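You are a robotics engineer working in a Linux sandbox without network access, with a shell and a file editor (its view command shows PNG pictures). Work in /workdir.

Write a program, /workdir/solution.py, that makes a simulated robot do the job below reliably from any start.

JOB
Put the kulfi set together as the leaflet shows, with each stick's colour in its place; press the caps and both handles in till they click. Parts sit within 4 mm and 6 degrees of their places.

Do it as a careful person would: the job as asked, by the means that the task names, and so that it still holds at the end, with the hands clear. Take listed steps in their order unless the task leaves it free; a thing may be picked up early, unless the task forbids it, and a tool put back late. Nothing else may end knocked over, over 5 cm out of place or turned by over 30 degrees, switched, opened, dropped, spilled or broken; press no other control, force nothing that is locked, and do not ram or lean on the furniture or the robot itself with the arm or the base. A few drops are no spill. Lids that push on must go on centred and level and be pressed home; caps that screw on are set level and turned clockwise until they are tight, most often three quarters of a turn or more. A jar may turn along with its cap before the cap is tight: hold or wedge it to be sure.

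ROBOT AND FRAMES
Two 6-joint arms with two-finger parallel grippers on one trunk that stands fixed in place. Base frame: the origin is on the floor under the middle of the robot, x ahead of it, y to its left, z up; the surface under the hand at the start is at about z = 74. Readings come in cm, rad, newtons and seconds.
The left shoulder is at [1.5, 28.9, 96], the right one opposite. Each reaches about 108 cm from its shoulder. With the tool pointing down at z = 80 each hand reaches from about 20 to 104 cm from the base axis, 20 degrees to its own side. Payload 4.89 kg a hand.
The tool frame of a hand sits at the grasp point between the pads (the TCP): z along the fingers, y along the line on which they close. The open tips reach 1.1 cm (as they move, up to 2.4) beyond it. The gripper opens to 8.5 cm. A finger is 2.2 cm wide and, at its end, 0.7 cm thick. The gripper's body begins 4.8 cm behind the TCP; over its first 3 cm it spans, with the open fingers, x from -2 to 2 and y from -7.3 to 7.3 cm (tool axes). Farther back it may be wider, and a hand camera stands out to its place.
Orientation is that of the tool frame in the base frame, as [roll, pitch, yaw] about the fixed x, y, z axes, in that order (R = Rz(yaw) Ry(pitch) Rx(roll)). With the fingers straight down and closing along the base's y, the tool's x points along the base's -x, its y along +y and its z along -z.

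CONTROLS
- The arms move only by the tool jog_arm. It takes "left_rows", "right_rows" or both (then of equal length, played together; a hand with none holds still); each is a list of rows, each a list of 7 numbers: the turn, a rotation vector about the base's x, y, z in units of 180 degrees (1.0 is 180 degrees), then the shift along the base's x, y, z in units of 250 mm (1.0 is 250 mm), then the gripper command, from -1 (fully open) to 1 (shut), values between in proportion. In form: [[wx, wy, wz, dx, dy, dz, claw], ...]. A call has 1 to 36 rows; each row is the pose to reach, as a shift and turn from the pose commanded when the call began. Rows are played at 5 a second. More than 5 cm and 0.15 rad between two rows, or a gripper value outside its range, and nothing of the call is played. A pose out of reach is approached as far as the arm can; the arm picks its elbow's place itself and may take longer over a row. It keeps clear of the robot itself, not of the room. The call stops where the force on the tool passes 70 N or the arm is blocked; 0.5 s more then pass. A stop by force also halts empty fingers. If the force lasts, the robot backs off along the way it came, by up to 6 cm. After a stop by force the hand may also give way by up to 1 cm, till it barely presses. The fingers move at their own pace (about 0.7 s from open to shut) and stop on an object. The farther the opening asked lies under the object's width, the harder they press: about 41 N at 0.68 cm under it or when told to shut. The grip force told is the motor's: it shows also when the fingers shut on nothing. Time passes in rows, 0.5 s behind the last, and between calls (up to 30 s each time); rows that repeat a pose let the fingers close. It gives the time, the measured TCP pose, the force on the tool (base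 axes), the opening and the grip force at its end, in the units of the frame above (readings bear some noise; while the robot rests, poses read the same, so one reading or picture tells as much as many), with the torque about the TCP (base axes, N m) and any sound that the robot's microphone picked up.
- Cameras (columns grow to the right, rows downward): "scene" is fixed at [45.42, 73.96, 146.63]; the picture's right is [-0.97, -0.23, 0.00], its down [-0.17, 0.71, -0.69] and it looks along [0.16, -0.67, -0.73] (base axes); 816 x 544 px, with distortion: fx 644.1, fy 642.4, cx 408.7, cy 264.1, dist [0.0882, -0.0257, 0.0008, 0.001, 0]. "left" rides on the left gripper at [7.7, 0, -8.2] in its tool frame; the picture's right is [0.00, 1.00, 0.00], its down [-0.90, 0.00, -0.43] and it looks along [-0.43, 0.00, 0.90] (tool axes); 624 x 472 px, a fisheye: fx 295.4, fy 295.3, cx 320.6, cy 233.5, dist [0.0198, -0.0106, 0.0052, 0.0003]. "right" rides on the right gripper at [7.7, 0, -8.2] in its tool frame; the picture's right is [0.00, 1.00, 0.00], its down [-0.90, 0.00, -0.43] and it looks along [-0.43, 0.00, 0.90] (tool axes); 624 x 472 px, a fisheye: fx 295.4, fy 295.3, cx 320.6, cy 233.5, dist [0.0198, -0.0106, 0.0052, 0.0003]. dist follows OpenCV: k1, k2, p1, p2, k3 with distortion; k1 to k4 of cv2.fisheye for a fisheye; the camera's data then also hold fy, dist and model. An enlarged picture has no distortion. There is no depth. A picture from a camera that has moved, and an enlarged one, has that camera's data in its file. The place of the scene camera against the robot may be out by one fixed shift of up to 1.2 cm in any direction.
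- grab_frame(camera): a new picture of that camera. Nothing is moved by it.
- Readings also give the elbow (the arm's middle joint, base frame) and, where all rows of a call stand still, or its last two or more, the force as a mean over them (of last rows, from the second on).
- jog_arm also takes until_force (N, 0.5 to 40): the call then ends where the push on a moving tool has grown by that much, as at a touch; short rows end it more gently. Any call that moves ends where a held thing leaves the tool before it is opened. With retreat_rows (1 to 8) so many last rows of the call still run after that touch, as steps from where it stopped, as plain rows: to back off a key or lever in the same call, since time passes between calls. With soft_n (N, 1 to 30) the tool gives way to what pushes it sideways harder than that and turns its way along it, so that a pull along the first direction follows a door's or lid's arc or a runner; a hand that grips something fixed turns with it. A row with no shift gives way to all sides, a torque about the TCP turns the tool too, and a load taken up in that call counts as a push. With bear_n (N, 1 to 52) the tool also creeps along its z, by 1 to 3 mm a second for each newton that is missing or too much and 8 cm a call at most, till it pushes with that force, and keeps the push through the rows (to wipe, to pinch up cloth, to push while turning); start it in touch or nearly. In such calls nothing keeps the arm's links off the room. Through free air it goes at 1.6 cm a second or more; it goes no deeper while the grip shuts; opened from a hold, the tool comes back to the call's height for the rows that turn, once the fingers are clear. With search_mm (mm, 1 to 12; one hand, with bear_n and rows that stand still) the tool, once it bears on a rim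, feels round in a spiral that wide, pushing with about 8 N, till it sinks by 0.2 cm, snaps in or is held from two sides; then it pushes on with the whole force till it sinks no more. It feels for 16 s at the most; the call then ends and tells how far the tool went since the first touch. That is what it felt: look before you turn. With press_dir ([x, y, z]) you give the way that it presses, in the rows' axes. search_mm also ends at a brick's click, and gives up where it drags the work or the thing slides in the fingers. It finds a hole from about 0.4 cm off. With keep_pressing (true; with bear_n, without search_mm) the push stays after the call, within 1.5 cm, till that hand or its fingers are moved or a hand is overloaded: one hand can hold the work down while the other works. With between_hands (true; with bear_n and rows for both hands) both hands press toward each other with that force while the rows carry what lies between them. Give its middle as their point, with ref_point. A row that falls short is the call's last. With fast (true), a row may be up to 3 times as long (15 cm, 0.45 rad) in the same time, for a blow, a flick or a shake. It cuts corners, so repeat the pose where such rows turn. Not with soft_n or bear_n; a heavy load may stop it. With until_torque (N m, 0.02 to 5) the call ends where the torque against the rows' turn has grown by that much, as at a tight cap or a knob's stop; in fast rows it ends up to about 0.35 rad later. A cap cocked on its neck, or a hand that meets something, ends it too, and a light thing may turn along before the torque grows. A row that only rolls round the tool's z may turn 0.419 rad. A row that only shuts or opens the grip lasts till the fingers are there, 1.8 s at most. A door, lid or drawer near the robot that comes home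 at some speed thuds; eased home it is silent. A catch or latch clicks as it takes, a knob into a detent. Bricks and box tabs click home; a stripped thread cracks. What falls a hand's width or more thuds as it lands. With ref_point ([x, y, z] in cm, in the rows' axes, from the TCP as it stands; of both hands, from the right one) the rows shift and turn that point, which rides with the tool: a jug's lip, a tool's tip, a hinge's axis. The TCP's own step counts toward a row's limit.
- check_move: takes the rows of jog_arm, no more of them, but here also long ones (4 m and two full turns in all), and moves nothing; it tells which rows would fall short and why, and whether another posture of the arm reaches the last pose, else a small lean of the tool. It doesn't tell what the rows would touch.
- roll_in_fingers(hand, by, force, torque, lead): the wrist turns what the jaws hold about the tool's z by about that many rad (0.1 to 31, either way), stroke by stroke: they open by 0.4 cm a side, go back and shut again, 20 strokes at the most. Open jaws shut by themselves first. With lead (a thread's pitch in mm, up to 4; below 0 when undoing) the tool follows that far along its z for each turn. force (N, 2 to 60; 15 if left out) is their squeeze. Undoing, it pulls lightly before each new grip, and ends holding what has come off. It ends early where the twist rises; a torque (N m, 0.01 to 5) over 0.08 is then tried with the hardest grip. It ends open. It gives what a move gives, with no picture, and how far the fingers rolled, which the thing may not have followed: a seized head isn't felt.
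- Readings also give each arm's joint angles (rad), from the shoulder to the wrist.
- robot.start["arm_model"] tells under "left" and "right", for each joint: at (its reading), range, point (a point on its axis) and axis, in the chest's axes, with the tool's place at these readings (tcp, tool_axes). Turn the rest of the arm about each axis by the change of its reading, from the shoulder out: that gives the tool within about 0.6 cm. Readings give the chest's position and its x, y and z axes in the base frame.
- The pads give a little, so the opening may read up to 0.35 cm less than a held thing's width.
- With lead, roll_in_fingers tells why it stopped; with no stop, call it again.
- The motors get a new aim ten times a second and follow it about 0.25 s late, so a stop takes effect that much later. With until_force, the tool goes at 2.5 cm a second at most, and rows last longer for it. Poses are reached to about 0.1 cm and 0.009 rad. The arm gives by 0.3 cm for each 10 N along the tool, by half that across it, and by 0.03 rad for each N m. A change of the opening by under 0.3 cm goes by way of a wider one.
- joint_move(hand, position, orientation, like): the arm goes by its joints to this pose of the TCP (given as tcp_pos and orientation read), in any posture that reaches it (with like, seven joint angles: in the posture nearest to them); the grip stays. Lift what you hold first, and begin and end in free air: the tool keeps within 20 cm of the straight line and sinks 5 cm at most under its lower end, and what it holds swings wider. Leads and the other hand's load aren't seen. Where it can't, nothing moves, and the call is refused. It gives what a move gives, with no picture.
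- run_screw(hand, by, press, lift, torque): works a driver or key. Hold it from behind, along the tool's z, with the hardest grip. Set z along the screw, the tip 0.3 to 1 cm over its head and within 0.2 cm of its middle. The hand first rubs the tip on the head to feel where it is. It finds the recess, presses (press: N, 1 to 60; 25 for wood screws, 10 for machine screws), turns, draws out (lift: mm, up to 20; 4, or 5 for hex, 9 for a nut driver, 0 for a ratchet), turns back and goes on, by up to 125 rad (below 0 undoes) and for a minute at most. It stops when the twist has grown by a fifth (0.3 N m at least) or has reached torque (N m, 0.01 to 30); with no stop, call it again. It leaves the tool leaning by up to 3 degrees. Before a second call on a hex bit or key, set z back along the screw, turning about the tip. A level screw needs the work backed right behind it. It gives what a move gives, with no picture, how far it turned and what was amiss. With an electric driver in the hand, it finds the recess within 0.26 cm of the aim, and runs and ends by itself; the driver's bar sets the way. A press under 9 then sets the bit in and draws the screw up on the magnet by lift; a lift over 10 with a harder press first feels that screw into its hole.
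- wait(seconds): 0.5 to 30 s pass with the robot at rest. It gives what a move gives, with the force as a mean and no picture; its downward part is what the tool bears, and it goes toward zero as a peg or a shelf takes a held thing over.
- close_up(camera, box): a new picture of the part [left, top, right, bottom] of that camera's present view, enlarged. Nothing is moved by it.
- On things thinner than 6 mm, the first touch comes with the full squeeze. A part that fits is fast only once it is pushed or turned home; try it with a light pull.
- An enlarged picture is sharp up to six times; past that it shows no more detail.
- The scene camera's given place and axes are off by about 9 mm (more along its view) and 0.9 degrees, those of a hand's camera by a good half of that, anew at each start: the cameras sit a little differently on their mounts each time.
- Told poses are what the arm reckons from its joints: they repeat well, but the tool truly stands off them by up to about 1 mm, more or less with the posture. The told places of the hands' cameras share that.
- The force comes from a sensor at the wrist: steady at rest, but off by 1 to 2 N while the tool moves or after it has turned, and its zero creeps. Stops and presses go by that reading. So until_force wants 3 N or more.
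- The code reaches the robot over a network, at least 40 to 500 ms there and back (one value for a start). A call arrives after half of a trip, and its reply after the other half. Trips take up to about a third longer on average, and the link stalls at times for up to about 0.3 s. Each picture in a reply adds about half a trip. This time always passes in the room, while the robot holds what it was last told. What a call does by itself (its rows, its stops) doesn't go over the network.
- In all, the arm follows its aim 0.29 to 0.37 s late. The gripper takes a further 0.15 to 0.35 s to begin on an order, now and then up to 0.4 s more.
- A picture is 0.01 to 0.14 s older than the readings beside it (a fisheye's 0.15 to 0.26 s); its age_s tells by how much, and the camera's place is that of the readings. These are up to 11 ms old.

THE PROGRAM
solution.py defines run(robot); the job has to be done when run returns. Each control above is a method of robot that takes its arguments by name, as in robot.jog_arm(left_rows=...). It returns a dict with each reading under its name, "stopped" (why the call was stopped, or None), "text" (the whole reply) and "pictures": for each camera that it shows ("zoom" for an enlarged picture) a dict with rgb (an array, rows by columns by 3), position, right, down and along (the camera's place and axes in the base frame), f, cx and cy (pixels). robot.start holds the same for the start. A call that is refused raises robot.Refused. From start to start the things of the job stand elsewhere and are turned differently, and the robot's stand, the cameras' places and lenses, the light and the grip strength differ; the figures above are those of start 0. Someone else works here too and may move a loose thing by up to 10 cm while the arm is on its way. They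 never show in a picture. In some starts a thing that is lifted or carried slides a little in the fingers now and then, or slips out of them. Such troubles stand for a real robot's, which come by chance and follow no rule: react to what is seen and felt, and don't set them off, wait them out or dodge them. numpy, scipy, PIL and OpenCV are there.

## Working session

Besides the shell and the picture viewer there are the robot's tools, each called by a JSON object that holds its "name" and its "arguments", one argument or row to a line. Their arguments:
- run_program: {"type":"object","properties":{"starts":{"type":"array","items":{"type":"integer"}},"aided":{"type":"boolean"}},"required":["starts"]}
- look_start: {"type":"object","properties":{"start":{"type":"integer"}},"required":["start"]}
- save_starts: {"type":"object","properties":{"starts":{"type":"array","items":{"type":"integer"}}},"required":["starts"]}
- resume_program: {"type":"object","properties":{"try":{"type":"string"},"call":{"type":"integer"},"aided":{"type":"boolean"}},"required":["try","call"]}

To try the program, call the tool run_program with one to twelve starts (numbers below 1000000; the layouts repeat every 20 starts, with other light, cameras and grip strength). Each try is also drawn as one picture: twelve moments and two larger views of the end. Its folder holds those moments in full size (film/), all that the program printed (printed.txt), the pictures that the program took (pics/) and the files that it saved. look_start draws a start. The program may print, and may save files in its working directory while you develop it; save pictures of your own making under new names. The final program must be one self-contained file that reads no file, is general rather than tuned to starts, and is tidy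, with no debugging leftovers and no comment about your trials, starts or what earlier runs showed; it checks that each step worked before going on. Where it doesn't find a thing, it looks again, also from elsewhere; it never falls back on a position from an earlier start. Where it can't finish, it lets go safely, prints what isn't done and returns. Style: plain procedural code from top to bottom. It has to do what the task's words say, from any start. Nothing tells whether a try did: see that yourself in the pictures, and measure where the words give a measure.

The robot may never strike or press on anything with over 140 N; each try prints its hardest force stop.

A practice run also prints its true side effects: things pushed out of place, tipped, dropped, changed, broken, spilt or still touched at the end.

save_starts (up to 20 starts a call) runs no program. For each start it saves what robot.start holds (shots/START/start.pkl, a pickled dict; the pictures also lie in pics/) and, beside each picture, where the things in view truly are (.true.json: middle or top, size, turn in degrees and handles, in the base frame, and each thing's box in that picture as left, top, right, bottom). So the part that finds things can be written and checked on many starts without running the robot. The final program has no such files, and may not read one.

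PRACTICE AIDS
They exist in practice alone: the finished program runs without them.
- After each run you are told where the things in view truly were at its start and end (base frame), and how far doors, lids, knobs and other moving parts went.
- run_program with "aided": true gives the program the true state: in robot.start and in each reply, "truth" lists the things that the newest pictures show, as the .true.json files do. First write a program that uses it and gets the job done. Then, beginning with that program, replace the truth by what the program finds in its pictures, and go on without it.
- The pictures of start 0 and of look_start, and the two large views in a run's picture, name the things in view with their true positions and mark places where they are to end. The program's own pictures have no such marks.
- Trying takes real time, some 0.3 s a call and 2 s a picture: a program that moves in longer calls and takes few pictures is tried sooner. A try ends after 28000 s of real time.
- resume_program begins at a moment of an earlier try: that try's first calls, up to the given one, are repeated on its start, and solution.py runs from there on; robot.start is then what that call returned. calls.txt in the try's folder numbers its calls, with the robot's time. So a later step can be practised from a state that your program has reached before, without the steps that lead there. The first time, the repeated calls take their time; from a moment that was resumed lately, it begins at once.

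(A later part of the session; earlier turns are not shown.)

```bash
cd /workdir; sed -n 365,420p src/a_base.py; cat src/b_stand.py
```

```text
    pixels = project(picture, points)
    seen = np.all((pixels > 4) & (pixels < [width - 5, height - 5]), axis=1)
    seen &= unit(points - picture["eye"]) @ picture["axes"][:, 2] > 0.42
    for hand, (place, axes) in picture["tools"].items():
        if np.linalg.norm(place - picture["eye"]) > 38:
            continue
        eye, local = (picture["eye"] - place) @ axes, (points - place) @ axes
        inner, tip = picture["widths"][hand] / 2, finger_reach(picture["widths"][hand])
        for low, high in (((-1.1, inner, tip - 4.0), (1.1, inner + 1.4, tip)),
                          ((-1.9, inner - 0.1, -9.0), (1.9, inner + 3.6, tip - 3.6)),
                          ((-2.0, 0.0, -9.0), (2.0, 7.5, -4.7))):
            for mirror in ([1, 1, 1], [1, -1, 1]):
                seen &= ~in_box(eye * mirror, local * mirror, np.array(low) - margin, np.array(high) + margin)
    return seen


def sample(image, pixels):
    shape = pixels.shape[:-1]
    flat = pixels.reshape(-1, 2)
    return np.stack([map_coordinates(image[..., k], flat.T[::-1], order=1, mode="nearest", output=np.float32)
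                     for k in range(image.shape[2])], axis=-1).reshape(*shape, -1)


def hsv(rgb):
    """Hue in degrees from -60 to 300, saturation and value from 0 to 1."""
    rgb = np.asarray(rgb, np.float32)
    out = cv2.cvtColor(rgb.reshape(1, -1, 3) / 255, cv2.COLOR_RGB2HSV).reshape(rgb.shape)
    return (out[..., 0] + 60) % 360 - 60, out[..., 1], out[..., 2]


def coloured(rgb, name):
    hue, saturation, value = hsv(rgb)
    low, high, vivid = {"red": (-25, 9, 0.42), "orange": (12, 30, 0.58), "yellow": (38, 68, 0.5),
                        "green": (85, 165, 0.3), "blue": (200, 250, 0.42)}[name]
    return (hue > low) & (hue < high) & (saturation > vivid) & (value > 0.08)


def colour_at(picture, points):
    return sample(picture["rgb"], project(picture, points))


# ---------------------------------------------------------------- outlines and their fit
# An outline is an array of rows (point, tangent) in 3D.

def circle(centre, radius, count=32, axis=UP):
    axes = frame(axis, X if abs(axis[0]) < 0.8 else Y)
    angles = (np.arange(count) + 0.5) * 2 * np.pi / count
    cos, sin = np.cos(angles)[:, None], np.sin(angles)[:, None]
    return np.hstack([centre + radius * (cos * axes[:, 0] + sin * axes[:, 1]), cos * axes[:, 1] - sin * axes[:, 0]])


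def segment(a, b, count=12):
    s = ((np.arange(count) + 0.5) / count)[:, None]
    return np.hstack([a + (b - a) * s, np.tile(unit(b - a), (count, 1))])




# ---------------------------------------------------------------- the stand
# S["stand"] is (x, y, yaw); S["seated"] lists the places that are filled, each as (kind, index of the hole or end).

def stand_frame(stand=None):
    x, y, yaw = S["stand"] if stand is None else stand
    return np.array([x, y, S["table"]]), rot(UP * yaw)


def on_stand(point, z=0.0, stand=None):
    origin, axes = stand_frame(stand)
    return origin + (np.asarray(point, float) + UP * z) @ axes.T


def on_stand_area(points, margin=0.0):
    origin, axes = stand_frame()
    return np.all(np.abs((points - origin) @ axes)[..., :2] < np.array(BASE_HALF) + margin, axis=-1)


def stand_outline():
    parts = [rectangle(PLATE_HALF, PLATE_Z)]
    for index, hole in enumerate(HOLES):
        layers = (("mould", index) in S["seated"]) + (("cap", index) in S["seated"])
        z, radius = ((PLATE_Z, HOLE_RADIUS), (RIM_Z, MOULD_MOUTH_RADIUS), (CAP_Z + CAP_FACE, CAP_RADIUS))[layers]
        parts.append(circle(hole + UP * z, radius, 28))
    return np.vstack(parts)


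def seat(kind, index, stand=None):
    """Where a part belongs on the stand: at a hole, or for a handle at an end."""
    axes = stand_frame(stand)[1]
    if kind == "handle":
        return on_stand(X * SOCKET_X * (2 * index - 1), SEAT_Z, stand), axes @ rot(UP * np.pi / 2)
    return on_stand(HOLES[index], {"mould": SEAT_Z, "cap": CAP_Z, "stick": BOSS_Z - STICK_SHAFT}[kind], stand), axes


def hidden_by_load(picture, points, margin=0.25):
    load = S["load"][picture["hand"]]
    if load is None:
        return np.zeros(len(points), bool)
    return hidden_by_part(picture["eye"], points, load["kind"], compose(picture["tools"][picture["hand"]], load["hold"]), margin)


def hidden_by_set(eye, points, stand=None):
    hidden = np.zeros(len(points), bool)
    for kind, index in S["seated"]:
        hidden |= hidden_by_part(eye, points, kind, seat(kind, index, stand), 0.0)
    return hidden


def fit_stand(picture, stand, reaches, loose=0.0):
    """The stand's pose refined in one picture, with its height and the share of its outline that agrees."""
    outline = stand_outline()

    def outline_of(x):
        origin, axes = stand_frame(x[:3])
        return placed(outline, origin + UP * x[3], axes)

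    def hidden(x, points):
        return hidden_by_set(picture["eye"], points, x[:3]) | hidden_by_load(picture, points)

    x, share = fit_one(picture, outline_of, [*stand, 0.0], reaches, [1.0, 1.0, 0.1, loose], hidden)
    return x[:3], x[3], share


def search_stand(picture, centre, half, yaws, loose=0.0):
    """The best place for the stand within the square round centre, as fit_stand() gives it."""
    score, yaw, places = match(picture, stand_outline(), at_height(centre, S["table"]), half, 0.3, yaws)
    fits = [fit_stand(picture, [*places[index][:2], yaw[index]], (0.5, 0.3, 0.2, 0.1), loose)
            for index in peaks(score, 0.6 * score.max(), 8, 3)]
    return max(fits, key=lambda item: item[2], default=(np.zeros(3), 0.0, 0.0))


def fit_mount(pictures, hand, stand):
    """How the camera sits on the hand, from pictures of the stand taken from several sides.

    Returns the camera's correction, the stand's pose, its rise over the assumed table and each picture's agreement.
    """
    outline = stand_outline()
    marks = outline[::9, :3]
    spread = np.array([1.0] * 3 + [0.02] * 3 + [3.0, 3.0, 0.2, 1.0])
    targets = []
    for picture in pictures:
        seen, rise, _ = search_stand(picture, stand, 3.0, stand[2] + np.arange(-2, 3) * 0.03, 2.0)
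        targets.append(project(picture, on_stand(marks, rise, seen)).ravel())

    def misses(x):
        return np.concatenate([project(mounted(picture, x[:6]), on_stand(marks, x[9], x[6:9])).ravel() - target
                               for picture, target in zip(pictures, targets)])

    start = np.array([*S["mount"][hand], *stand, 0.0])
    x = start.copy()
    for _ in range(4):
        miss = misses(x)
        slope = np.column_stack([(misses(x + 1e-3 * row) - miss) / 1e-3 for row in np.diag(spread)]) / 5
        x -= spread * np.linalg.solve(slope.T @ slope + np.eye(10), slope.T @ miss / 5 + (x - start) / spread)

    def scene(x, masks=False):
        origin, axes = stand_frame(x[6:9])
        views = [(mounted(picture, x[:6]), placed(outline, origin + UP * x[9], axes)) for picture in pictures]
        return [visible(picture, curve[:, :3]) for picture, curve in views] if masks else views

    x, shares = fit(scene, x, (0.25, 0.15, 0.1, 0.1), spread)
    return x[:6], x[6:9], x[9], shares


def label_votes(picture):
    """Evidence from one picture that the label is on the stand's -y side (above 0) or on its +y side (below 0)."""
    origin, axes = stand_frame()
    eye = (picture["eye"] - origin) @ axes
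    side = np.sign(eye[1])
    if abs(eye[1]) < BASE_HALF[1] + 0.12 * eye[2]:
        return 0.0
    patch = on_stand([(x, side * (BASE_HALF[1] - 0.1), z) for x in np.linspace(-2.6, 2.6, 27)
                      for z in np.linspace(0.6, 2.2, 9)])
    if visible(picture, patch).mean() < 0.7:
        return 0.0
    blue = coloured(colour_at(picture, patch), "blue").mean()
    return -side * float(np.interp(blue, [0.0, 0.04, 0.12], [-1.0, 0.0, 2.0]))
```

```bash
cd /workdir; cat src/f_place.py
```

```text
# ---------------------------------------------------------------- putting parts in their places

# How far above its seat a part first meets the set.
ENTRY = {"mould": PLATE_Z - SEAT_Z, "cap": RIM_Z - CAP_Z, "stick": STICK_SHAFT, "handle": SOCKET_Z - SEAT_Z}
# The height on a part at which its place is checked.
TOP = {"mould": MOULD_LENGTH, "cap": CAP_FACE, "stick": 8.0, "handle": HANDLE_HEIGHT}
LATCHING = ("cap", "handle")


def tool_for(hand, place, yaw):
    """The tool pose that has the load upright at this place."""
    return compose((place, rot(UP * yaw)), inverse(S["load"][hand]["hold"]))


def choose_yaw(hand, kind, index, name, hold, spare=0.0):
    """The cost of putting in a part that is held this way, and the best turn about its axis for that."""
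    where = seat(kind, index)
    cloud = nearby(obstacles(without=(kind, index)), where[0])
    rise = max(ENTRY[kind] + 3.5, tallest() + 1.5 - where[0][2]) + spare

    def cost(yaw):
        tool = compose((where[0], rot(UP * yaw)), inverse(hold))
        return pose_cost(hand, tool, shifted(tool, UP * rise), GRIPS[name][3] + np.array([0.0, 0.9]), cloud)

    return min((cost(yaw), yaw) for yaw in yaws_for(hand, name, where))


def nominal_hold(name, slant):
    return inverse(grasp_pose(name, (np.zeros(3), np.eye(3)), down(0.0, *slant)))


def hold_costs(kind, index):
    """For each grip and slant of the right hand, what it costs to put the part in."""
    return {(name, *slant): extra + choose_yaw("right", kind, index, name, nominal_hold(name, slant), 3.0)[0]
            for name, extra in ((kind, 0.0), ("boss", 3.0))[:1 + (kind == "cap")] for slant in slants(kind)}


def track_stand(hand, picture):
    """Checks in a picture that the stand is where it was, and follows it if it isn't; returns whether it was."""
    stand, _, share = fit_stand(picture, S["stand"], (0.4, 0.25, 0.15, 0.1), 0.3)
    if share > 0.48:
        S["stand"] = stand
        return True
    centre = on_stand(np.zeros(3), PLATE_Z)
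    for lean in (0.0, 0.3):
        travel(**{hand: viewpoint(hand, centre + X * 6, 42, down(0.0, lean))})
        stand, _, share = search_stand(wide_view(hand), centre, 14, S["stand"][2] + np.arange(-0.8, 0.81, 0.04), 0.3)
        if share > 0.45:
            S["stand"] = stand
            break
    return False


def fit_ring(picture, centre, rings, reaches, hidden, loose=0.0):
    """The middle of level rings (height above centre, radius) in a picture, and the share of them that agrees."""
    outline = np.vstack([circle(UP * z, radius, int(20 + 14 * radius)) for z, radius in rings])
    x, share = fit_one(picture, lambda x: placed(outline, centre + x, np.eye(3)), np.zeros(3), reaches,
                       [0.3, 0.3, loose], lambda x, points: hidden(points))
    return centre + x, share


def find_seat(picture, kind, index, place):
    """The seat's place, measured on the very hole, rim, bore or socket that takes the part, and how well it shows."""
    def hidden(points):
        return hidden_by_load(picture, points, 0.08)

    if kind == "handle":
        sockets = [on_stand([SOCKET_X * (2 * index - 1), y, SOCKET_Z]) for y in (-SOCKET_Y, SOCKET_Y)]
        socket = min(sockets, key=lambda point: gap(point, picture["eye"]))
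        centre = socket + place - seat(kind, index)[0]
        rings = [(0.0, SOCKET_RADIUS), (0.0, 0.42)]
    else:
        centre = at_height(place, S["table"] + {"mould": PLATE_Z, "cap": RIM_Z, "stick": BOSS_Z}[kind])
        rings = {"mould": [(0.0, HOLE_RADIUS)], "cap": [(0.0, MOULD_MOUTH_RADIUS)],
                 "stick": [(0.0, CAP_BOSS_RADIUS), (-0.2, 0.28), (CAP_FACE - CAP_HEIGHT, CAP_RADIUS)]}[kind]
    found, share = fit_ring(picture, centre, rings, (0.35, 0.2, 0.1, 0.08), hidden)
    return place + (found - centre) * (share > 0.35), share


def load_height(hand, place):
    return compose(pose(hand), S["load"][hand]["hold"])[0][2] - place[2]


def bear_down(hand, force, **options):
    jog(**{hand + "_rows": [[0.0] * 6 + [claw(hand)]] * 5}, bear_n=force, press_dir=[0, 0, -1], **options)


def insert(hand, place, yaw, feel):
    """Lowers the load into its seat and presses it till it clicks, if it latches; returns whether it is home."""
    kind, latched = S["load"][hand]["kind"], S["latched"]

    def lower(height, step, force):
        return go(hand, tool_for(hand, place + UP * height, yaw), step=step, until_force=force)

    def height():
        return load_height(hand, place)

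    go(hand, tool_for(hand, place + UP * (ENTRY[kind] + 0.6), yaw), step=1.5)
    if not lower(max(0.0, ENTRY[kind] - 0.8), 0.15, 5):
        if ENTRY[kind] < 2 or not lower(0.8, 0.45, 7):
            lower(-0.9, 0.15, 5)
    elif feel and S["latched"] <= latched and abs(height() - ENTRY[kind]) < 0.6:
        bear_down(hand, 8, search_mm=4)
    if kind not in LATCHING:
        return -0.65 < height() < 0.45
    for force in (8, 14):
        if S["latched"] <= latched and abs(height()) < 0.6:
            bear_down(hand, force)
    return S["latched"] > latched


def release(hand, latched):
    """Lets the load go in its seat. A part that latches is pressed as it is let go, and again if it comes loose."""
    kind, width = S["load"][hand]["kind"], S["width"][hand]
    for force in (6, 8, 10, 12, 15):
        if kind in LATCHING:
            grip(hand, width)
            bear_down(hand, force)
        let_go(hand, 0.9)
        if kind not in LATCHING or S["latched"] > latched:
            break
    go(hand, backed(pose(hand), 8.0), step=2.5)


def line_up(hand, index, yaw):
    """Brings the load over its seat and measures both in the same pictures. Returns the seat's place and the turn
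    for the load, or None if the load or the stand is not as expected."""
    kind = S["load"][hand]["kind"]
    place = seat(kind, index)[0]
    aside = heading(yaw) * 2.5 + UP * 5.0 if kind == "cap" else UP * 3.0
    travel(**{hand: tool_for(hand, place + UP * ENTRY[kind] + aside, yaw)})
    if not track_stand(hand, close_view(hand, place + UP * ENTRY[kind], 13.0)):
        return None
    if kind == "handle":
        yaw += wrap(bearing(seat(kind, index)[1][:, 0]) - yaw, np.pi)
    place = seat(kind, index)[0]
    for height in (None, 1.2)[:1 if kind in ("mould", "cap") else 2]:
        if height:
            go(hand, tool_for(hand, place + UP * (ENTRY[kind] + height), yaw), step=1.5)
        picture = view_load(hand)
        if measure_hold(hand, [picture]) < 0.6 and kind == "handle":
            return None
        place, _ = find_seat(picture, kind, index, place)
    return place, yaw


def put_in(hand, index):
    """Puts the load into its place on the stand and lets it go there; returns False if it will not go in."""
    load, latched = S["load"][hand], S["latched"]
    kind = load["kind"]
    for attempt in range(6):
        if kind == "handle" and attempt % 2:
            show_load()
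        cost, yaw = choose_yaw(hand, kind, index, load["grip"], load["hold"])
        aim = line_up(hand, index, yaw) if cost < np.inf else None
        if aim is None:
            continue
        if insert(hand, *aim, attempt > 0 or kind == "handle"):
            release(hand, latched)
            return True
        go(hand, shifted(pose(hand), UP * (ENTRY[kind] + 1.5 - load_height(hand, aim[0]))), step=1.0)
    return False


def shows_seated(picture, kind, index):
    """Whether the picture shows the part upright in its place."""
    where = seat(kind, index)
    above = S["table"] + {"mould": PLATE_Z + 0.3, "cap": CAP_Z - 0.3, "stick": BOSS_Z, "handle": SOCKET_Z + 0.3}[kind]
    seen, share = fit_part([picture], kind, where, (0.3, 0.3, 0.2), (0.02, 0.02, 0), (0.4, 0.25, 0.15, 0.1), above, TOP[kind])
    offset = seen[0] - where[0] + (seen[1][:, 2] - UP) * TOP[kind]
    return share > 0.45 and np.linalg.norm(offset) < 0.5 and (kind != "stick" or stick_colour(picture, seen) == S["plan"][index])


def is_seated(hand, kind, index):
    """Looks whether the part is in its place: from where the hand is if that is near, then from two sides."""
    for yaw in (None, -0.6, 0.6):
        target = seat(kind, index)[0] + UP * TOP[kind]
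        if yaw is None and gap(pose(hand)[0], target) > 8:
            continue
        if yaw is not None:
            view_from_above(hand, target, yaw)
            if not track_stand(hand, close_view(hand, target, 13.0)):
                view_from_above(hand, seat(kind, index)[0] + UP * TOP[kind], yaw)
        if shows_seated(close_view(hand, seat(kind, index)[0] + UP * TOP[kind], 6.0), kind, index):
            return True
    return False


def press_home(hand, kind, index):
    """Takes hold of a cap or a handle in the set again and presses it till it clicks."""
    slant = min(slants(kind), key=lambda slant: choose_yaw(hand, kind, index, kind, nominal_hold(kind, slant))[0])
    yaw = choose_yaw(hand, kind, index, kind, nominal_hold(kind, slant))[1]
    tool, latched = grasp_pose(kind, seat(kind, index), down(yaw, *slant)), S["latched"]
    S["width"][hand] = GRIPS[kind][3] + 1.2
    travel(**{hand: hover_over(hand, tool)})
    if reach_in(hand, kind, tool) and take(hand, kind, kind, seat(kind, index)):
        release(hand, min(latched, S["latched"]))
    else:
        grip(hand, GRIPS[kind][3] + 1.2)
        go(hand, hover_over(hand, tool), step=2.5)


def press_all():
    """Presses the handles and the caps in turn while a click is missing; returns whether all are latched."""
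    parts = [part for part in S["seated"][::-1] if part[0] in LATCHING]
    for kind, index in parts:
        try:
            if S["latched"] < len(parts) and is_seated("right", kind, index):
                press_home("right", kind, index)
        except RuntimeError:
            recover()
    return S["latched"] >= len(parts)


def fit_next(kind, index):
    """Brings one part to its place on the stand and presses it in if it latches; returns whether it is there."""
    colour = S["plan"][index] if kind == "stick" else None
    latched = S["latched"]
    for attempt in range(7):
        try:
            if attempt and not holding("right") and is_seated("right", kind, index):
                if kind in LATCHING and S["latched"] <= latched:
                    press_home("right", kind, index)
                S["lost"] = None
                return True
            if not holding("right") and not get_part(kind, colour, hold_costs(kind, index)):
                return False
            S["lost"] = seat(kind, index)[0]
            if not put_in("right", index):
                set_down("right")
        except RuntimeError:
            recover()
    return False


def out_of_place():
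    """Looks over the whole set; returns the caps, sticks and handles that are not in their places."""
    centre = on_stand(np.zeros(3), BOSS_Z)
    travel(right=viewpoint("right", centre, 30, down(0.0, 0.15)))
    picture = close_view("right", centre, 15.0)
    track_stand("right", picture)
    return [(kind, index) for kind, index in S["seated"] if kind != "mould"
            and not shows_seated(picture, kind, index) and not is_seated("right", kind, index)]


def assemble():
    """Does the leaflet's steps in their order, and again those that have not held. Returns what is not done, or None."""
    holes = sorted(range(len(HOLES)), key=lambda index: -gap(seat("mould", index)[0], shoulder("right")))
    for _ in range(3):
        for kind in (*LAYERS, "handle"):
            for index in (0, 1) if kind == "handle" else holes:
                if (kind, index) in S["seated"]:
                    continue
                if not fit_next(kind, index):
                    return f"{kind} {index + 1} and the steps after it"
                S["seated"].append((kind, index))
            latched = press_all()
        missing = out_of_place()
        if not missing:
            return None if latched else "the click of a cap or a handle"
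        if any(kind == "cap" for kind, _ in missing):
            break
        S["seated"], S["lost"] = [part for part in S["seated"] if part not in missing], seat(*missing[0])[0]
    return ", ".join(f"{kind} {index + 1}" for kind, index in missing)
```

```bash
cd /workdir; cat src/e_pick.py
```

```text
# ---------------------------------------------------------------- taking hold
# A load is a dict of its kind, the grip on it, its pose in the tool's frame (hold) and the opening at which it is held.

# For each grip: the point of the part that the pads meet, how far beyond the TCP, the opening before, the part's width.
# The right hand puts a part in by its top, with the grip that is named after the part; a cap in a tight spot is taken
# by its boss. A part that stands upside down or lies is picked up by the left hand and passed on.
GRIPS = {"mould": (8.2 * UP, 0.5, 6.0, 4.0), "cap": (0.6 * UP, 1.85, 6.5, 4.8), "boss": (1.6 * UP, 2.1, 2.6, 1.5),
         "stick": (9.1 * UP, 1.0, 3.0, 1.33), "handle": (HANDLE_HEIGHT * UP, 1.0, 3.5, 1.37),
         "tip": (2.2 * UP, 1.0, 5.0, 2.95), "underside": (0.6 * UP, 1.5, 6.5, 4.8),
         "flank": (2.6 * UP, 1.4, 4.6, 2.9), "waist": (4.4 * UP, 1.3, 5.0, 3.3), "mouth": (7.6 * UP, 1.0, 5.6, 4.0),
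         "shaft": (5.0 * UP, 1.95, 1.8, 0.45), "point": (2.8 * UP, 2.0, 1.8, 0.45), "head": (9.1 * UP, 1.9, 2.8, 1.33),
         "leg": (6.5 * UP + SOCKET_Y * X, 2.0, 1.8, 0.45), "other leg": (6.5 * UP - SOCKET_Y * X, 2.0, 1.8, 0.45),
         "bar": (HANDLE_HEIGHT * UP, 1.9, 2.8, 1.37)}
UPSIDE_DOWN_GRIPS = {"mould": ("tip",), "cap": ("underside",)}
LYING_GRIPS = {"mould": ("flank", "waist", "mouth"), "stick": ("shaft", "point", "head"), "handle": ("leg", "other leg", "bar")}
LEANS = (0.0, 0.15, 0.3, 0.45, 0.6)


def slants(kind):
    """The ways (lean, roll) in which the tool may stand slanted on a part."""
    rolls = (0.0, 0.15, -0.15, 0.3, -0.3, 0.45, -0.45) if kind == "handle" else (0.0,)
    return [(lean, roll) for lean in LEANS for roll in rolls if np.hypot(lean, roll) < 0.61]


def nearby(cloud, point):
    return cloud[np.hypot(*(cloud - point)[:, :2].T) < 28]


def pose_cost(hand, tool, above, widths, cloud):
    """How awkward a tool pose is, reached from the pose above: near other things, far rolled or slanted."""
    if not in_reach(hand, tool) or not in_reach(hand, above):
        return np.inf
    tilt, yaw = swing_and_yaw(tool[1])
    room = clearance(tool, widths, cloud)
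    return 3 * max(0, 1.0 - room) + 25 * max(0, 0.25 - room) + 0.3 * abs(yaw - bearing(tool[0] - shoulder(hand))) \
        + 2.5 * np.linalg.norm(tilt)


def is_lying(where):
    return abs(where[1][2, 2]) < 0.7


def rod_of(name, where):
    """The direction of the round stretch of a part that this grip takes."""
    return where[1][:, 0 if name in ("handle", "bar") else 2]


def yaws_for(hand, name, where):
    """The yaws at which the tool can take this grip: along the part where that is level, else any."""
    if abs(rod_of(name, where)[2]) < 0.7:
        return [yaw for yaw in bearing(rod_of(name, where)) + np.pi * np.arange(-2, 3) if abs(yaw) < 3.1]
    return [yaw for yaw in bearing(where[0] - shoulder(hand)) + 0.13 * np.arange(-19, 20) if abs(yaw) < 3.0]


def hover_over(hand, tool):
    """The pose on the tool's own axis from which the camera looks at what it is about to grip."""
    return backed(tool, max(8.0, (safe_height(hand, tool[1]) - tool[0][2]) / -tool[1][2, 2]))


def grasp_pose(name, where, axes):
    """The tool pose for a grip. On a cap a leaning tool stands so that the fingers' lower corners clear what is below."""
    point, depth = GRIPS[name][:2]
    place, up = where[0] + where[1] @ point - axes[:, 2] * depth, where[1][:, 2]
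    lean = axes[:, 0] @ up
    if name == "cap":
        place = place + up * 1.1 * abs(lean)
    if name == "boss":
        along = min(0.8, 3 * abs(lean))
        place = place + axes[:, 0] * along * np.sign(lean) + up * (1.1 - along) * abs(lean)
    return place, axes


def can_pass_on(hand, name, hold):
    """Whether a part that the hand holds this way has its top free for the right hand, clear of fingers and camera."""
    return hand == "left" and GRIPS[name][0][2] < 7 and hold[1][0, 2] < 0.7


def choose_grasp(hand, thing, options):
    """The handiest grasp of the thing: its cost, the grip and the tool's axes.

    options tells for each (grip, lean, roll) what holding the thing that way costs later on.
    """
    where = thing["where"]
    cloud = nearby(obstacles(without=thing), where[0])
    best = np.inf, None, None
    for (name, *slant), later in sorted(options.items(), key=lambda item: item[1]):
        if later + 2.5 * np.hypot(*slant) < best[0]:
            for yaw in yaws_for(hand, name, where):
                tool = grasp_pose(name, where, down(yaw, *slant))
                cost = later + pose_cost(hand, tool, hover_over(hand, tool), GRIPS[name][2:], cloud)
                cost += 4 * (where[1][2, 2] < 0.7 and not can_pass_on(hand, name, compose(inverse(tool), where)))
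                if cost < best[0] and in_reach(hand, shifted(tool, UP * 16)):
                    best = cost, name, tool[1]
    return best


def plan_pick(thing, options):
    """The cost of picking a thing up, the hand for that and its grips, given the options for an upright part."""
    kind, where = thing["kind"], thing["where"]
    if where[1][2, 2] >= 0.7:
        return choose_grasp("right", thing, options)[0], "right", options
    names = (LYING_GRIPS if is_lying(where) else UPSIDE_DOWN_GRIPS).get(kind, ())
    grips = {(name, lean, 0.0): 0.0 for name in names for lean in LEANS[:1 if is_lying(where) else 3]}
    hands = [hand for hand in OTHER if SIDE[hand] * middle_of(thing)[1] > -8]
    return min(((choose_grasp(hand, thing, grips)[0], hand, grips) for hand in hands), key=lambda plan: plan[0])


def squared(kind, hold):
    """The hold with the part's x axis, which its symmetry leaves free, nearest to the tool's -x."""
    x = np.cross(Y, hold[1][:, 2]) if kind != "handle" else hold[1][:, 0] * (-1 if hold[1][0, 0] > 0 else 1)
    return hold[0], frame(hold[1][:, 2], x)


def centred(name, hold):
    """The hold as the pads make it: the part midway between them, with its round side flat against them."""
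    point = GRIPS[name][0]
    middle = (hold[0] + hold[1] @ point) * [1, 0, 1]
    along = rod_of(name, hold)
    axes = rot(swing(along, unit(along * [1, 0, 1]))) @ hold[1]
    return middle - axes @ point, axes


def take(hand, kind, name, where):
    """Shuts the fingers on a part with this grip; returns whether it is held."""
    width = GRIPS[name][3]
    grip(hand, max(0.0, width - 1.1))
    if abs(opening(hand) - width) > min(0.45, 0.7 * width):
        return False
    hold = squared(kind, centred(name, compose(inverse(pose(hand)), where)))
    S["load"][hand] = {"kind": kind, "grip": name, "hold": hold, "width": opening(hand)}
    return True


def let_go(hand, spare=1.0):
    S["load"][hand] = None
    grip(hand, min(FULL_OPENING, opening(hand) + spare))


def reach_in(hand, name, tool):
    """Brings the open fingers round a part, gently at the end; returns whether they got there."""
    go(hand, backed(tool, 6.0), step=2.5)
    if name == "boss":
        go(hand, backed(tool, 0.8), step=0.5, until_force=6)
        if go(hand, shifted(tool, -0.7 * UP), step=0.15, until_force=4) and pose(hand)[0][2] < tool[0][2] + 0.45:
            go(hand, shifted(pose(hand), 0.08 * UP))
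            return True
        return False
    return not go(hand, tool, step=0.5, until_force=6) or np.linalg.norm(pose(hand)[0] - tool[0]) < (0.3 if name == "cap" else 0.5)


def look_again(hand, thing, middle):
    """The thing as it is seen from close by, where it was or near there; None if it has gone."""
    kind, place = thing["kind"], thing["where"][0]
    forget(thing)
    if thing.get("stray"):
        where, share = fit_part([close_view(hand, middle, 7.0)], kind, thing["where"], (0.1, 0.1, 0.1), (0.02, 0.02, 0),
                                (0.3, 0.2, 0.1), pivot=MIDDLE[kind])
        S["things"] += [{**thing, "where": where}] * (share > 0.3)
        return S["things"][-1] if share > 0.3 else None
    for half in (2.5, 12.0):
        picture = close_view(hand, middle, 6.0) if half < 5 else wide_view(hand)
        found = [new for new in find_things(picture, kind, place, half) if new.get("colour") == thing.get("colour")
                 and all(gap(old["where"][0], new["where"][0]) > 2 for old in S["things"] if old["kind"] == kind)]
        if found:
            new = min(found, key=lambda new: gap(new["where"][0], place))
            remember([new], picture)
            return new
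    return None


def pick_up(hand, thing, options):
    """Takes a part from where it stands and lifts it; returns whether it is held."""
    kind, S["bumps"] = thing["kind"], []
    for _ in range(4):
        _, name, axes = choose_grasp(hand, thing, options)
        if name is None:
            break
        point, _, before, _ = GRIPS[name]
        S["width"][hand] = before
        travel(**{hand: hover_over(hand, grasp_pose(name, thing["where"], axes))})
        expected, thing = thing, look_again(hand, thing, thing["where"][0] + thing["where"][1] @ point)
        if thing is None:
            return False
        if gap(thing["where"][0], expected["where"][0]) > 1.0:
            continue
        if name == "handle":
            axes = rot(UP * wrap(bearing(thing["where"][1][:, 0]) - bearing(expected["where"][1][:, 0]), np.pi)) @ axes
        tool = grasp_pose(name, thing["where"], axes)
        go(hand, hover_over(hand, tool), step=2.5)
        if not reach_in(hand, name, tool):
            tips = [(0.0, side * (before / 2 + 0.4), finger_reach(before)) for side in (-1, 1)]
            S["bumps"].append(pose(hand)[0] + np.array(tips) @ pose(hand)[1].T)
        elif take(hand, kind, name, thing["where"]):
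            forget(thing)
            S["bumps"] = []
            go(hand, shifted(tool, UP * 4.5), step=1.5)
            return True
        options = {key: cost + 2 * (key[0] == name) for key, cost in options.items()}
        grip(hand, before)
        go(hand, hover_over(hand, tool), step=2.5)
    forget(thing)
    return False


def set_down(hand):
    """Lowers the load on to the freest spot of the moulds' tray, which both hands reach, and lets it go there."""
    hold, cloud = S["load"][hand]["hold"], obstacles()
    middle = S["trays"].get("left", rest_pose("left")[0])
    axes = down(1.2)
    if not is_lying(hold):
        axes = rot(swing(axes @ hold[1][:, 2] * np.sign((axes @ hold[1])[2, 2]), UP)) @ axes
    spots = at_height(middle, floor_at(middle) + 1.0) + grid(X, np.arange(-8, 9, 2.0), Y, np.arange(-8, 1, 2.0))
    spot = max(spots, key=lambda spot: in_reach(hand, (spot + UP * 28, axes)) * np.hypot(*(cloud - spot)[:, :2].T).min())
    make_room(hand)
    go(hand, (at_height(pose(hand)[0], max(pose(hand)[0][2], spot[2] + 22)), pose(hand)[1]))
    travel(**{hand: (spot + UP * 28, axes)})
    go(hand, (spot + UP * 14, axes))
    go(hand, (spot, axes), step=0.3, until_force=4)
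    let_go(hand, 1.5)
    S["lost"] = spot
    go(hand, shifted(pose(hand), UP * 6.0), step=1.5)


def listed(kind, colour):
    return [thing for thing in S["things"] if thing["kind"] == kind and thing.get("colour") == colour]


def find_part(kind, colour):
    """Looks for a part that was lost, and all over the table if none of this kind is on the list."""
    if S["lost"] is not None:
        place, S["lost"] = S["lost"], None
        look_for(kind, colour, place)
    hand = "left" if kind == "mould" else "right"
    for round_number in (1, 2, 3):
        if listed(kind, colour):
            break
        make_room(hand)
        S["width"][hand] = FULL_OPENING
        survey(hand, round_number)
        for ahead, side in ((0, 0), (0, 32), (18, 14), (18, 40), (0, -32), (18, -18)):
            place = at_height(S["stand"], S["table"]) + X * ahead + Y * side * SIDE[hand] + 4 * heading(2.4 * round_number)
            if round_number > 1 and not listed(kind, colour):
                look_for(kind, colour, place)
    return listed(kind, colour)


def view_load(hand):
    """An enlarged picture of the load and of what lies just beyond it."""
    load = S["load"][hand]
    where = compose(pose(hand), load["hold"])
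    height, radius = {"mould": (6.0, 6.0), "cap": (0.0, 5.5), "stick": (6.0, 6.0), "handle": (8.0, 8.0)}[load["kind"]]
    return close_view(hand, where[0] + where[1][:, 2] * height, radius)


def ways_to_slide(load, own):
    """How a load may have moved in the fingers, as far as its own or the other hand's camera can tell.

    Returns the turns and the shifts to try, and how far a fit may shift and turn it from there.
    """
    across = load["hold"][1][1]
    if load["grip"] == "handle" and own:
        return (grid(X, np.arange(-0.2, 0.201, 0.008), across, [0.0]),
                grid(Y, np.arange(-0.4, 0.41, 0.04), UP, np.arange(-0.6, 0.61, 0.2)), (0.03, 0.15, 0.3), (0.03, 0.003, 0))
    if load["grip"] == "handle":
        return (grid(X, np.arange(-0.3, 0.301, 0.025), across, np.arange(-0.15, 0.151, 0.05)),
                grid(X, np.arange(-1.5, 1.51, 0.15), UP, np.arange(-3, 3.01, 0.15)), (0.3, 0.2, 0.3), (0.05, 0.05, 0))
    turn = {"mould": (0.03, 0.05, 0), "cap": (0.02, 0.04, 0), "stick": (0.01, 0.04, 0)}.get(load["kind"])
    return (grid(X, [0.0], across, np.arange(-0.3, 0.301, 0.03)),
            grid(X, np.arange(-1.5, 1.51, 0.09), UP, np.arange(-3, 3.01, 0.09)),
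            (0.4, 0.15 if own else 0.2, 0.4), turn if own else (0.05, 0.05, 0))


def measure_hold(hand, pictures):
    """Measures how the load sits in the fingers, where it may have slid; returns the share of it that agrees."""
    load, own = S["load"][hand], pictures[0]["hand"] == hand
    kind, hold, pivot, by_bar = load["kind"], load["hold"], GRIPS[load["grip"]][0][2], load["grip"] == "handle"
    pictures = [riding_with(hand, picture) for picture in pictures]
    turns, shifts, shift, turn = ways_to_slide(load, own)
    best = fit_part(pictures, kind, hold, np.minimum(shift, (0.2, 0.2, 0.1)), turn, (0.4, 0.25, 0.15, 0.1), pivot=pivot)
    if best[1] < 0.85 or by_bar:
        to_beat = best[1] + 0.06 * (not by_bar)
        for start in search_part(pictures, kind, [turned(hold, vector, pivot) for vector in turns], shifts, 5):
            other = fit_part(pictures, kind, start, shift, turn, (0.2, 0.15, 0.1, 0.06, 0.06), pivot=pivot)
            if other[1] > to_beat:
                best, to_beat = other, other[1]
    if best[1] > (0.6 if by_bar else 0.4):
        load["hold"] = squared(kind, centred("handle", best[0]) if by_bar and not own else best[0])
    return best[1]


def show_load():
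    """Holds the right hand's load before the left camera, turned two ways, and measures how it is held."""
    place, pictures = np.array([58.0, -6.0, S["table"] + 36]), []
    for yaw in sorted((-0.8, 0.8), key=lambda yaw: abs(yaw - swing_and_yaw(pose("right")[1])[1])):
        middle = place + down(yaw) @ (S["load"]["right"]["hold"][0] + 6 * S["load"]["right"]["hold"][1][:, 2])
        travel(right=(place, down(yaw)), left=viewpoint("left", middle, 28, down(-np.pi / 2, 0.8)))
        pictures.append(close_view("left", middle, 10.0))
    travel(left=rest_pose("left"))
    return measure_hold("right", pictures)


def hand_over(slant):
    """Passes the left hand's load to the right hand, which takes it by its top with this slant."""
    load, way = S["load"]["left"], heading(-0.96)
    kind, hold = load["kind"], load["hold"]
    meeting = np.array([59.7, -2.5, S["table"] + 28])
    axes = down(bearing(way)) if is_lying(hold) else frame(way, np.cross(way, UP))
    axes = rot(swing(axes @ hold[1][:, 2], way)) @ axes
    giver = meeting - axes @ (hold[0] + hold[1] @ GRIPS[kind][0]), axes

    def taker(where):
        sides = (where[1][:, 0], -where[1][:, 0]) if kind == "handle" else (-UP,)
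        tools = [grasp_pose(kind, where, frame(where[1][:, 2], side) @ down(0.0, *slant)) for side in sides]
        return min(tools, key=lambda tool: abs(swing_and_yaw(tool[1])[1]))

    standby = backed(taker(compose(giver, hold)), 11.5)
    S["width"]["right"] = GRIPS[kind][2]
    if pose("left")[0][1] < 14:
        travel(left=rest_pose("left"))
    travel(right=(standby[0], down(-0.5)))
    travel(left=giver, right=standby)
    for _ in range(3):
        middle = middle_of({"kind": kind, "where": compose(giver, load["hold"])}) + 2.5 * way * (kind != "cap")
        measure_hold("left", [close_view(hand, middle, 6.5) for hand in ("right", "left")[:1 + is_lying(hold)]])
        where = compose(pose("left"), load["hold"])
        if reach_in("right", kind, taker(where)) and take("right", kind, kind, where):
            let_go("left", 2.5)
            break
        grip("right", GRIPS[kind][2])
        go("right", standby)
    go("left", backed(giver, 9.0))
    place, axes = pose("right")[0], down(-0.3, *slant)
    move({"left": [rest_pose("left")], "right": [(at_height(place, max(place[2], safe_height("right", axes))), axes)]})


def get_part(kind, colour, options):
    """Gets a part of this kind into the right hand, held by its top; returns False if there is none to be had."""
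    for _ in range(10):
        if not holding("left"):
            plans = [(*plan_pick(thing, options), thing) for thing in find_part(kind, colour)]
            if not plans:
                break
            _, hand, grips, thing = min(plans, key=lambda plan: plan[0] - 20 * on_stand_area(middle_of(plan[3])))
            if thing.get("stray"):
                make_room(hand)
            if not pick_up(hand, thing, grips):
                continue
            if grips is options:
                return True
            if not can_pass_on(hand, S["load"][hand]["grip"], S["load"][hand]["hold"]):
                set_down(hand)
                continue
        hand_over(min((key for key in options if key[0] == kind), key=options.get)[1:])
        if holding("right"):
            return True
        set_down("left")
    return False
```

```bash
cd /workdir; cat src/d_survey.py
```

```text
# ---------------------------------------------------------------- keeping clear

def body_points(kind, where):
    rings = [circle(a + (b - a) * s, radius_a + (radius_b - radius_a) * s, int(8 + 8 * radius_b), b - a)
             for a, b, radius_a, radius_b in RODS[kind] for s in np.linspace(0, 1, 2 + int(np.linalg.norm(b - a) / 0.8))]
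    return placed(np.vstack(rings), *where)[:, :3]


def leaflet_points():
    left, right, low, high = LEAFLET_EDGES
    sheet = np.array([(x, y, 0.0) for x in np.linspace(left, right, 28) for y in np.linspace(low, high, 21)])
    return S["leaflet"][0] + sheet @ S["leaflet"][1].T


def obstacles(without=None):
    """Points on everything that the gripper must not touch; without is a thing, or a place (kind, index) of the set."""
    clouds = [body_points(thing["kind"], thing["where"]) for thing in S["things"] if thing is not without]
    clouds += [body_points(kind, seat(kind, index)) for kind, index in S["seated"] if (kind, index) != without]
    clouds += [circle(place + UP * 3.2, 0.7, 10)[:, :3] for place in S["holders"]]
    rims = [rectangle(np.array(TRAY_HALF) - inset, z) for inset, z in ((0.0, TRAY_RIM), (0.4, TRAY_RIM), (0.9, 0.8))]
    clouds += [placed(np.vstack(rims), at_height(tray, S["table"]), rot(UP * tray[2]))[:, :3] for tray in S["trays"].values()]
    stand = [rectangle(np.array(PLATE_HALF) - inset, PLATE_Z) for inset in np.arange(0, 6.1, 1.0)]
    stand += [rectangle(BASE_HALF, SEAT_Z), segment(*[np.array([x, -BASE_HALF[1], 2.4]) for x in (-3, 3)])]
    stand += [circle(np.array([x, y, SOCKET_Z]), 0.7, 10) for x in (-SOCKET_X, SOCKET_X) for y in (-SOCKET_Y, SOCKET_Y)]
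    clouds.append(at_height(Y * S["edge"], S["table"]) + grid(X, np.arange(30, 112, 2.0), UP, np.arange(0, 28, 3.0)))
    return np.vstack(clouds + S["bumps"] + [on_stand(np.vstack(stand)[:, :3]), leaflet_points()])


def clearance(tool, widths, cloud):
    """The least distance between the points and the room that the gripper takes up on its way in along its axis,
    with the fingers moving between the two widths."""
    local = (cloud - tool[0]) @ tool[1]
    local = local[np.hypot(local[:, 0], local[:, 1]) < 14]
    local[:, 1] = np.abs(local[:, 1])
    shut, inner, tip = min(widths) / 2, max(widths) / 2, finger_reach(min(widths))
    boxes = ((-1.1, 1.1, shut, inner + 0.7, tip), (-1.1, 1.1, shut, inner + 1.4, tip - 0.55),
             (-1.9, 1.9, -1, inner + 1.6, tip - 3.6), (-1.4, 1.4, -1, inner + 3.5, tip - 4.3),
             (-1.4, 1.4, -1, inner / 2 + 5.2, -3.8), (-1.4, 1.4, -1, 6.6 + 0.24 * inner, -5.3),
             (-5.5, 10.1, -1, 1.7, -8.3), (-3.9, 3.9, -1, 3.9, -10.1), (-7.0, 7.0, -1, 7.0, -18.0))
    least = 5.0
    for x0, x1, y0, y1, z1 in boxes if len(local) else ():
        outside = np.column_stack([np.maximum(x0 - local[:, 0], local[:, 0] - x1),
                                   np.maximum(y0 - local[:, 1], local[:, 1] - y1), local[:, 2] - z1])
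        least = min(least, (np.linalg.norm(np.maximum(outside, 0), axis=1) + np.minimum(outside.max(axis=1), 0)).min())
    return least


def hang(hand, axes):
    """How far the fingers, the wrist or the load reach below the TCP with the tool turned this way."""
    load, bare = S["load"][hand], max(2.8, 11 * (1 - axes[2, 2] ** 2))
    if load is None:
        return bare
    return max(bare, -body_points(load["kind"], compose((np.zeros(3), axes), load["hold"]))[:, 2].min())


def tallest():
    """The height of the highest part on the table or the stand."""
    if any(kind == "stick" for kind, _ in S["seated"]):
        return S["table"] + BOSS_Z + STICK_LENGTH - STICK_SHAFT
    return S["table"] + SEAT_Z + HANDLE_HEIGHT + HANDLE_GRIP_RADIUS


def safe_height(hand, axes):
    return tallest() + 1.5 + hang(hand, axes)


def route(hand, goal):
    """Waypoints to the goal that pass over everything on the table and in front of the leaflet."""
    place, axes = pose(hand)
    height = max(safe_height(hand, axes), safe_height(hand, goal[1]))
    start, end = at_height(place, max(place[2], height)), at_height(goal[0], max(goal[0][2], height))
    way = [(start, axes)] if start[2] > place[2] + 0.3 else []
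    if S["leaflet"] is not None:
        sheet = leaflet_points()
        sheet = sheet[sheet[:, 2] > min(start[2], end[2]) - hang(hand, axes) - 2]
        line = np.linspace(start, end, 12)[1:-1]
        if len(sheet) and np.linalg.norm(line[:, None, :2] - sheet[:, :2], axis=2).min() < 9:
            near, far = sorted((start, end), key=lambda point: point[0])
            way.append((np.array([near[0], far[1], far[2]]), axes if far is start else goal[1]))
    return way + ([(end, goal[1])] if end[2] > goal[0][2] + 0.3 else []) + [goal]


def travel(**goals):
    return move({hand: route(hand, goal) for hand, goal in goals.items()})


def rest_pose(hand):
    return np.array([np.clip(S["stand"][0] - 8, 45, 65), 50.0 if hand == "left" else -30.0, S["table"] + 33]), DOWN


def make_room(hand):
    """Sends the other hand to its own side, unless it is there."""
    other = OTHER[hand]
    if SIDE[other] * (pose(other)[0][1] - rest_pose(other)[0][1]) < -3:
        travel(**{other: rest_pose(other)})


def recover():
    """Lifts the hands after a step was broken off, and takes each back to its rest by its joints."""
    for hand in OTHER:
        place, axes = pose(hand)
        with suppress(RuntimeError):
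            go(hand, (at_height(place, max(place[2] + 1, safe_height(hand, axes) + 4)), axes), step=1.0, until_force=15)
    for hand in sorted(OTHER, key=lambda hand: -SIDE[hand] * pose(hand)[0][1]):
        place, axes = rest_pose(hand)
        try:
            S["reply"] = listen(S["robot"].joint_move(
                hand=hand, position=place.tolist(), orientation=Rotation.from_matrix(axes).as_euler("xyz").tolist(),
                like=list(S["robot"].start[hand + "_joint angles"])))
        except S["robot"].Refused:
            with suppress(RuntimeError):
                go(hand, *route(hand, (place, axes)), until_force=15)


# ---------------------------------------------------------------- the first look round

def begin(robot):
    S.clear()
    S.update(robot=robot, reply=robot.start, latched=0, table=74.0, stand=np.array([60.0, 0.0, 0.0]), leaflet=None,
             seated=[], things=[], trays={}, holders=[], bumps=[], lost=None,
             mount={}, width={}, load={}, lens={}, camera={})
    S["edge"] = shoulder("right")[1] - 16
    for hand in OTHER:
        lens = robot.start["pictures"][hand]
        S["lens"][hand], S["mount"][hand], S["width"][hand], S["load"][hand] = lens, np.zeros(6), FULL_OPENING, None
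        S["camera"][hand] = compose(inverse(pose(hand)), (np.array(lens["position"], float), camera_axes(lens)))


def locate_stand(hand, picture):
    """Finds the stand anywhere on the table, but for which way round it is."""
    for x, y in ((0, 0), (55, 0), (68, 0), (60, 15), (60, -12), (45, 0)):
        if x:
            travel(**{hand: (np.array([x, y, S["table"] + 34]), DOWN)})
            picture = wide_view(hand)
        stand, _, share = search_stand(picture, np.array([65.0, 0.0, 0.0]), 30, np.arange(0, np.pi, 0.05), 2.0)
        if share > 0.55:
            S["stand"] = np.array([*stand[:2], S["stand"][2] + wrap(stand[2] - S["stand"][2], np.pi)])
            return True
    return False


def stand_views(hand):
    """Pictures of the stand from above, from the front and from both sides."""
    pictures = []
    wishes = (((0, -20, 29), (0, -10, 29), (0, 0, 29), (0, 10, 29)), ((75, 0, 27), (60, 10, 27), (45, 20, 27)),
              ((0, 25, 34), (0, 15, 34)), ((-75, 0, 31), (-60, 10, 31), (-45, 20, 31)))
    for choices in wishes:
        centre = on_stand(np.zeros(3), PLATE_Z)
        poses = [viewpoint(hand, centre, distance, down(np.radians(yaw * SIDE[hand]), np.radians(lean)))
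                 for yaw, lean, distance in choices]
        poses = [goal for goal in poses if in_reach(hand, goal)]
        if poses:
            travel(**{hand: poses[0]})
            pictures.append(close_view(hand, centre, 14))
    return pictures


def calibrate(hand):
    """Works out how the hand's camera sits on it. Returns the pictures, or None if the stand is not to be seen."""
    for _ in range(3):
        pictures = stand_views(hand)
        mount, stand, rise, shares = fit_mount(pictures, hand, S["stand"])
        if len(pictures) > 2 and min(shares) > 0.6 and np.abs(mount[:3]).max() < 2.0:
            S["mount"][hand], S["stand"] = mount, stand
            S["table"] += rise
            return [mounted(picture, mount) for picture in pictures]
        if not locate_stand(hand, wide_view(hand)):
            break
    return None


def settle_label(hand, pictures):
    """Turns the stand's frame so that its label is on the -y side."""
    votes = sum(map(label_votes, pictures))
    for side, lean in ((1, 0.0), (-1, 0.0), (1, 0.3), (-1, 0.3)):
        if abs(votes) >= 1:
            break
        yaw = np.clip(wrap(S["stand"][2] - side * np.pi / 2), -1.8, 1.8)
        label = on_stand(Y * side * BASE_HALF[1], 1.5)
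        goal = viewpoint(hand, label, 32, down(yaw, lean))
        if in_reach(hand, goal):
            travel(**{hand: goal})
            votes += label_votes(close_view(hand, label, 8))
    if votes < 0:
        S["stand"][2] = wrap(S["stand"][2] + np.pi)
    return abs(votes) >= 0.5


def read_leaflet(hand):
    """Reads the colour for each hole, in two enlarged pictures that must agree."""
    for ahead, side in ((26, -10), (26, 4), (26, -22), (36, -10), (18, -10), (26, 20), (36, 8), (36, -26)):
        target = np.array([S["stand"][0] + ahead, S["stand"][1] + side, S["table"] + 6])
        place = np.array([min(target[0] - 27, S["stand"][0], 76), target[1], S["table"] + 28])
        travel(**{hand: (place, down(0.0, np.arctan2(target[0] - place[0], 26) - 0.35))})
        first = find_plan(close_view(hand, target, 16))
        second = first and find_plan(close_view(hand, first[1][0], 9))
        if second and second[0] == first[0]:
            S["plan"], S["leaflet"] = second
            return True
    return False


def remember(found, picture):
    """Takes things into the list; of two sightings of one thing the nearer and clearer one is kept."""
    for thing in found:
        thing["merit"] = thing["share"] / np.linalg.norm(thing["where"][0] - picture["eye"])
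        same = [old for old in S["things"] if old["kind"] == thing["kind"] and gap(old["where"][0], thing["where"][0]) < 2]
        if all(old["merit"] < thing["merit"] for old in same):
            forget(*same)
            S["things"].append(thing)
            for x in {"stick": [0.0], "handle": [-SOCKET_Y, SOCKET_Y]}.get(thing["kind"], []):
                place = thing["where"][0] + thing["where"][1][:, 0] * x
                S["holders"] = [old for old in S["holders"] if gap(old, place) > 1.5] + [place]


def forget(*things):
    S["things"] = [old for old in S["things"] if not any(old is thing for thing in things)]


def on_leaflet(picture, point):
    origin, axes = S["leaflet"]
    eye, point = (picture["eye"] - origin) @ axes, (point - origin) @ axes
    x, y, _ = eye + (point - eye) * eye[2] / (eye[2] - point[2] + 1e-9)
    left, right, low, high = LEAFLET_EDGES
    return point[2] < 0 and left < x < right and low < y < high


def find_things(picture, kind, centre, half):
    finder = {"mould": find_moulds, "cap": find_caps, "stick": find_sticks, "handle": find_handles}[kind]
    return [thing for thing in finder(picture, centre, half)
            if not on_stand_area(thing["where"][0]) and not on_leaflet(picture, thing["where"][0])
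            and (kind == "cap" or floor_at(thing["where"][0]) > S["table"] or len(S["trays"]) < 2)]


def overview(hand, x, y):
    """A wide picture from high over this place, or from as near to there as the hand gets."""
    goal = np.array([np.clip(x, 42, 85), y, S["table"] + 30]), DOWN
    while not in_reach(hand, goal):
        goal = shifted(goal, unit(rest_pose(hand)[0] - goal[0]))
    travel(**{hand: goal})
    return wide_view(hand)


def view_from_above(hand, target, yaw):
    """Takes the hand's camera to where it sees the target from above, from about this side."""
    poses = [viewpoint(hand, target, 22, down(yaw * turn, lean)) for turn in (1.0, 0.5, 0.0) for lean in (0.0, 0.2, 0.4, 0.6)]
    poses = [(at_height(place, max(place[2], safe_height(hand, axes))), axes) for place, axes in poses]
    travel(**{hand: next((goal for goal in poses if in_reach(hand, goal)), poses[-1])})


def survey(hand, round_number=0):
    """Looks over the hand's side of the table and lists the parts that are there."""
    kinds = ("mould",) if hand == "left" else ("cap", "stick", "handle")
    forget(*[thing for thing in S["things"] if thing["kind"] in kinds])
    offset = 5 * heading(2.4 * round_number)[:2] * (round_number > 0)
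    pictures = [overview(hand, *offset + (min(S["stand"][0] + 3, 82), SIDE[hand] * 31))]
    tray = find_tray(pictures, pictures[0]["eye"] + X * 7, 22)
    if tray is not None:
        S["trays"][hand] = tray
        if hand == "right":
            S["edge"] = find_edge(pictures[0], tray)
    x, y = S["trays"].get(hand, pose(hand)[0])[:2]
    spots = ((x - 5, y - 4), (x + 5, y + 4)) if hand == "left" else \
        ((x - 5, y + 5), (x - 5, y - 7), (x + 12, y), (S["stand"][0] - 2, S["stand"][1] - 4))
    pictures += [overview(hand, *offset + spot) for spot in spots]
    tray = None if tray is None else find_tray(pictures[:4], tray, 2.0)
    if tray is not None:
        S["trays"][hand] = tray
    for picture in pictures:
        for kind in kinds:
            centre, half = (picture["eye"] + X * 10, 36) if kind == "cap" else (picture["eye"] + X * 3, 20)
            remember(find_things(picture, kind, centre, half), picture)


def is_listed(thing):
    """Whether this is a part that is on the list already, or one in the set."""
    known = S["things"] + [{"kind": kind, "where": seat(kind, index)} for kind, index in S["seated"]]
    return any(old["kind"] == thing["kind"] and np.linalg.norm(middle_of(old) - middle_of(thing)) < 2.5 for old in known)


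def look_for(kind, colour, place):
    """Looks round a place for a part that is not on the list, standing or fallen; returns whether one was found."""
    hand = "left" if place[1] > S["stand"][1] + 6 else "right"
    make_room(hand)
    S["width"][hand] = FULL_OPENING
    pictures = [overview(hand, place[0] - 1, place[1] + side) for side in (-7, 7)]
    for picture in pictures:
        standing = [thing for thing in find_things(picture, kind, place, 18) if thing.get("colour") == colour and not is_listed(thing)]
        if standing:
            remember(standing, picture)
            return True
    guesses = find_strays(pictures, kind, colour, at_height(place, S["table"] + TRAY_FLOOR / 2), 24)
    for z in (PLATE_Z, CAP_Z + CAP_FACE)[:1 + (kind != "mould")] if on_stand_area(place, 14) else ():
        guesses += [thing for thing in find_strays(pictures, kind, colour, on_stand(np.zeros(3), z), 12)
                    if on_stand_area(middle_of(thing))]
    guesses = [thing for thing in guesses if not is_listed(thing) and not on_leaflet(pictures[0], middle_of(thing) - UP)]
    for _ in range(4):
        if not guesses:
            break
        middle, pictures = middle_of(max(guesses, key=lambda thing: thing["share"])), []
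        for yaw in (-0.7, 0.7):
            view_from_above(hand, middle, yaw)
            pictures.append(close_view(hand, middle, MIDDLE[kind] + 3))
        thing = max((fit_stray(pictures, thing, (0.8, 0.5, 0.3, 0.2, 0.15, 0.1, 0.1)) for thing in guesses
                     if gap(middle_of(thing), middle) < 2), key=lambda thing: thing["share"])
        if thing["share"] > 0.5 and not is_listed(thing):
            S["things"].append({**thing, "stray": True, "merit": 0.0})
            return True
        guesses = [thing for thing in guesses if gap(middle_of(thing), middle) >= 2]
    return False


def take_stock(hand, kinds):
    """Surveys until all parts of these kinds have been seen, three times at the most."""
    for round_number in range(3):
        survey(hand, round_number)
        if all(sum(thing["kind"] == kind for thing in S["things"]) >= (2 if kind == "handle" else 6) for kind in kinds):
            break


def look_round():
    """Calibrates both cameras on the stand, reads the leaflet and lists the parts. Returns what failed, or None."""
    if not locate_stand("left", adopt(S["robot"].start["pictures"]["left"], "left")):
        return "the stand was not found"
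    make_room("left")
    if not calibrate("left"):
        return "the left camera could not be checked against the stand"
    left_table = S["table"]
    travel(left=rest_pose("left"))
    pictures = calibrate("right")
    if not pictures:
        return "the right camera could not be checked against the stand"
    S["table"] = (S["table"] + left_table) / 2
    if not settle_label("right", pictures):
        return "the stand's label was not found"
    if not read_leaflet("right"):
        return "the leaflet could not be read"
    take_stock("right", ("cap", "stick", "handle"))
    take_stock("left", ("mould",))
    return None
```

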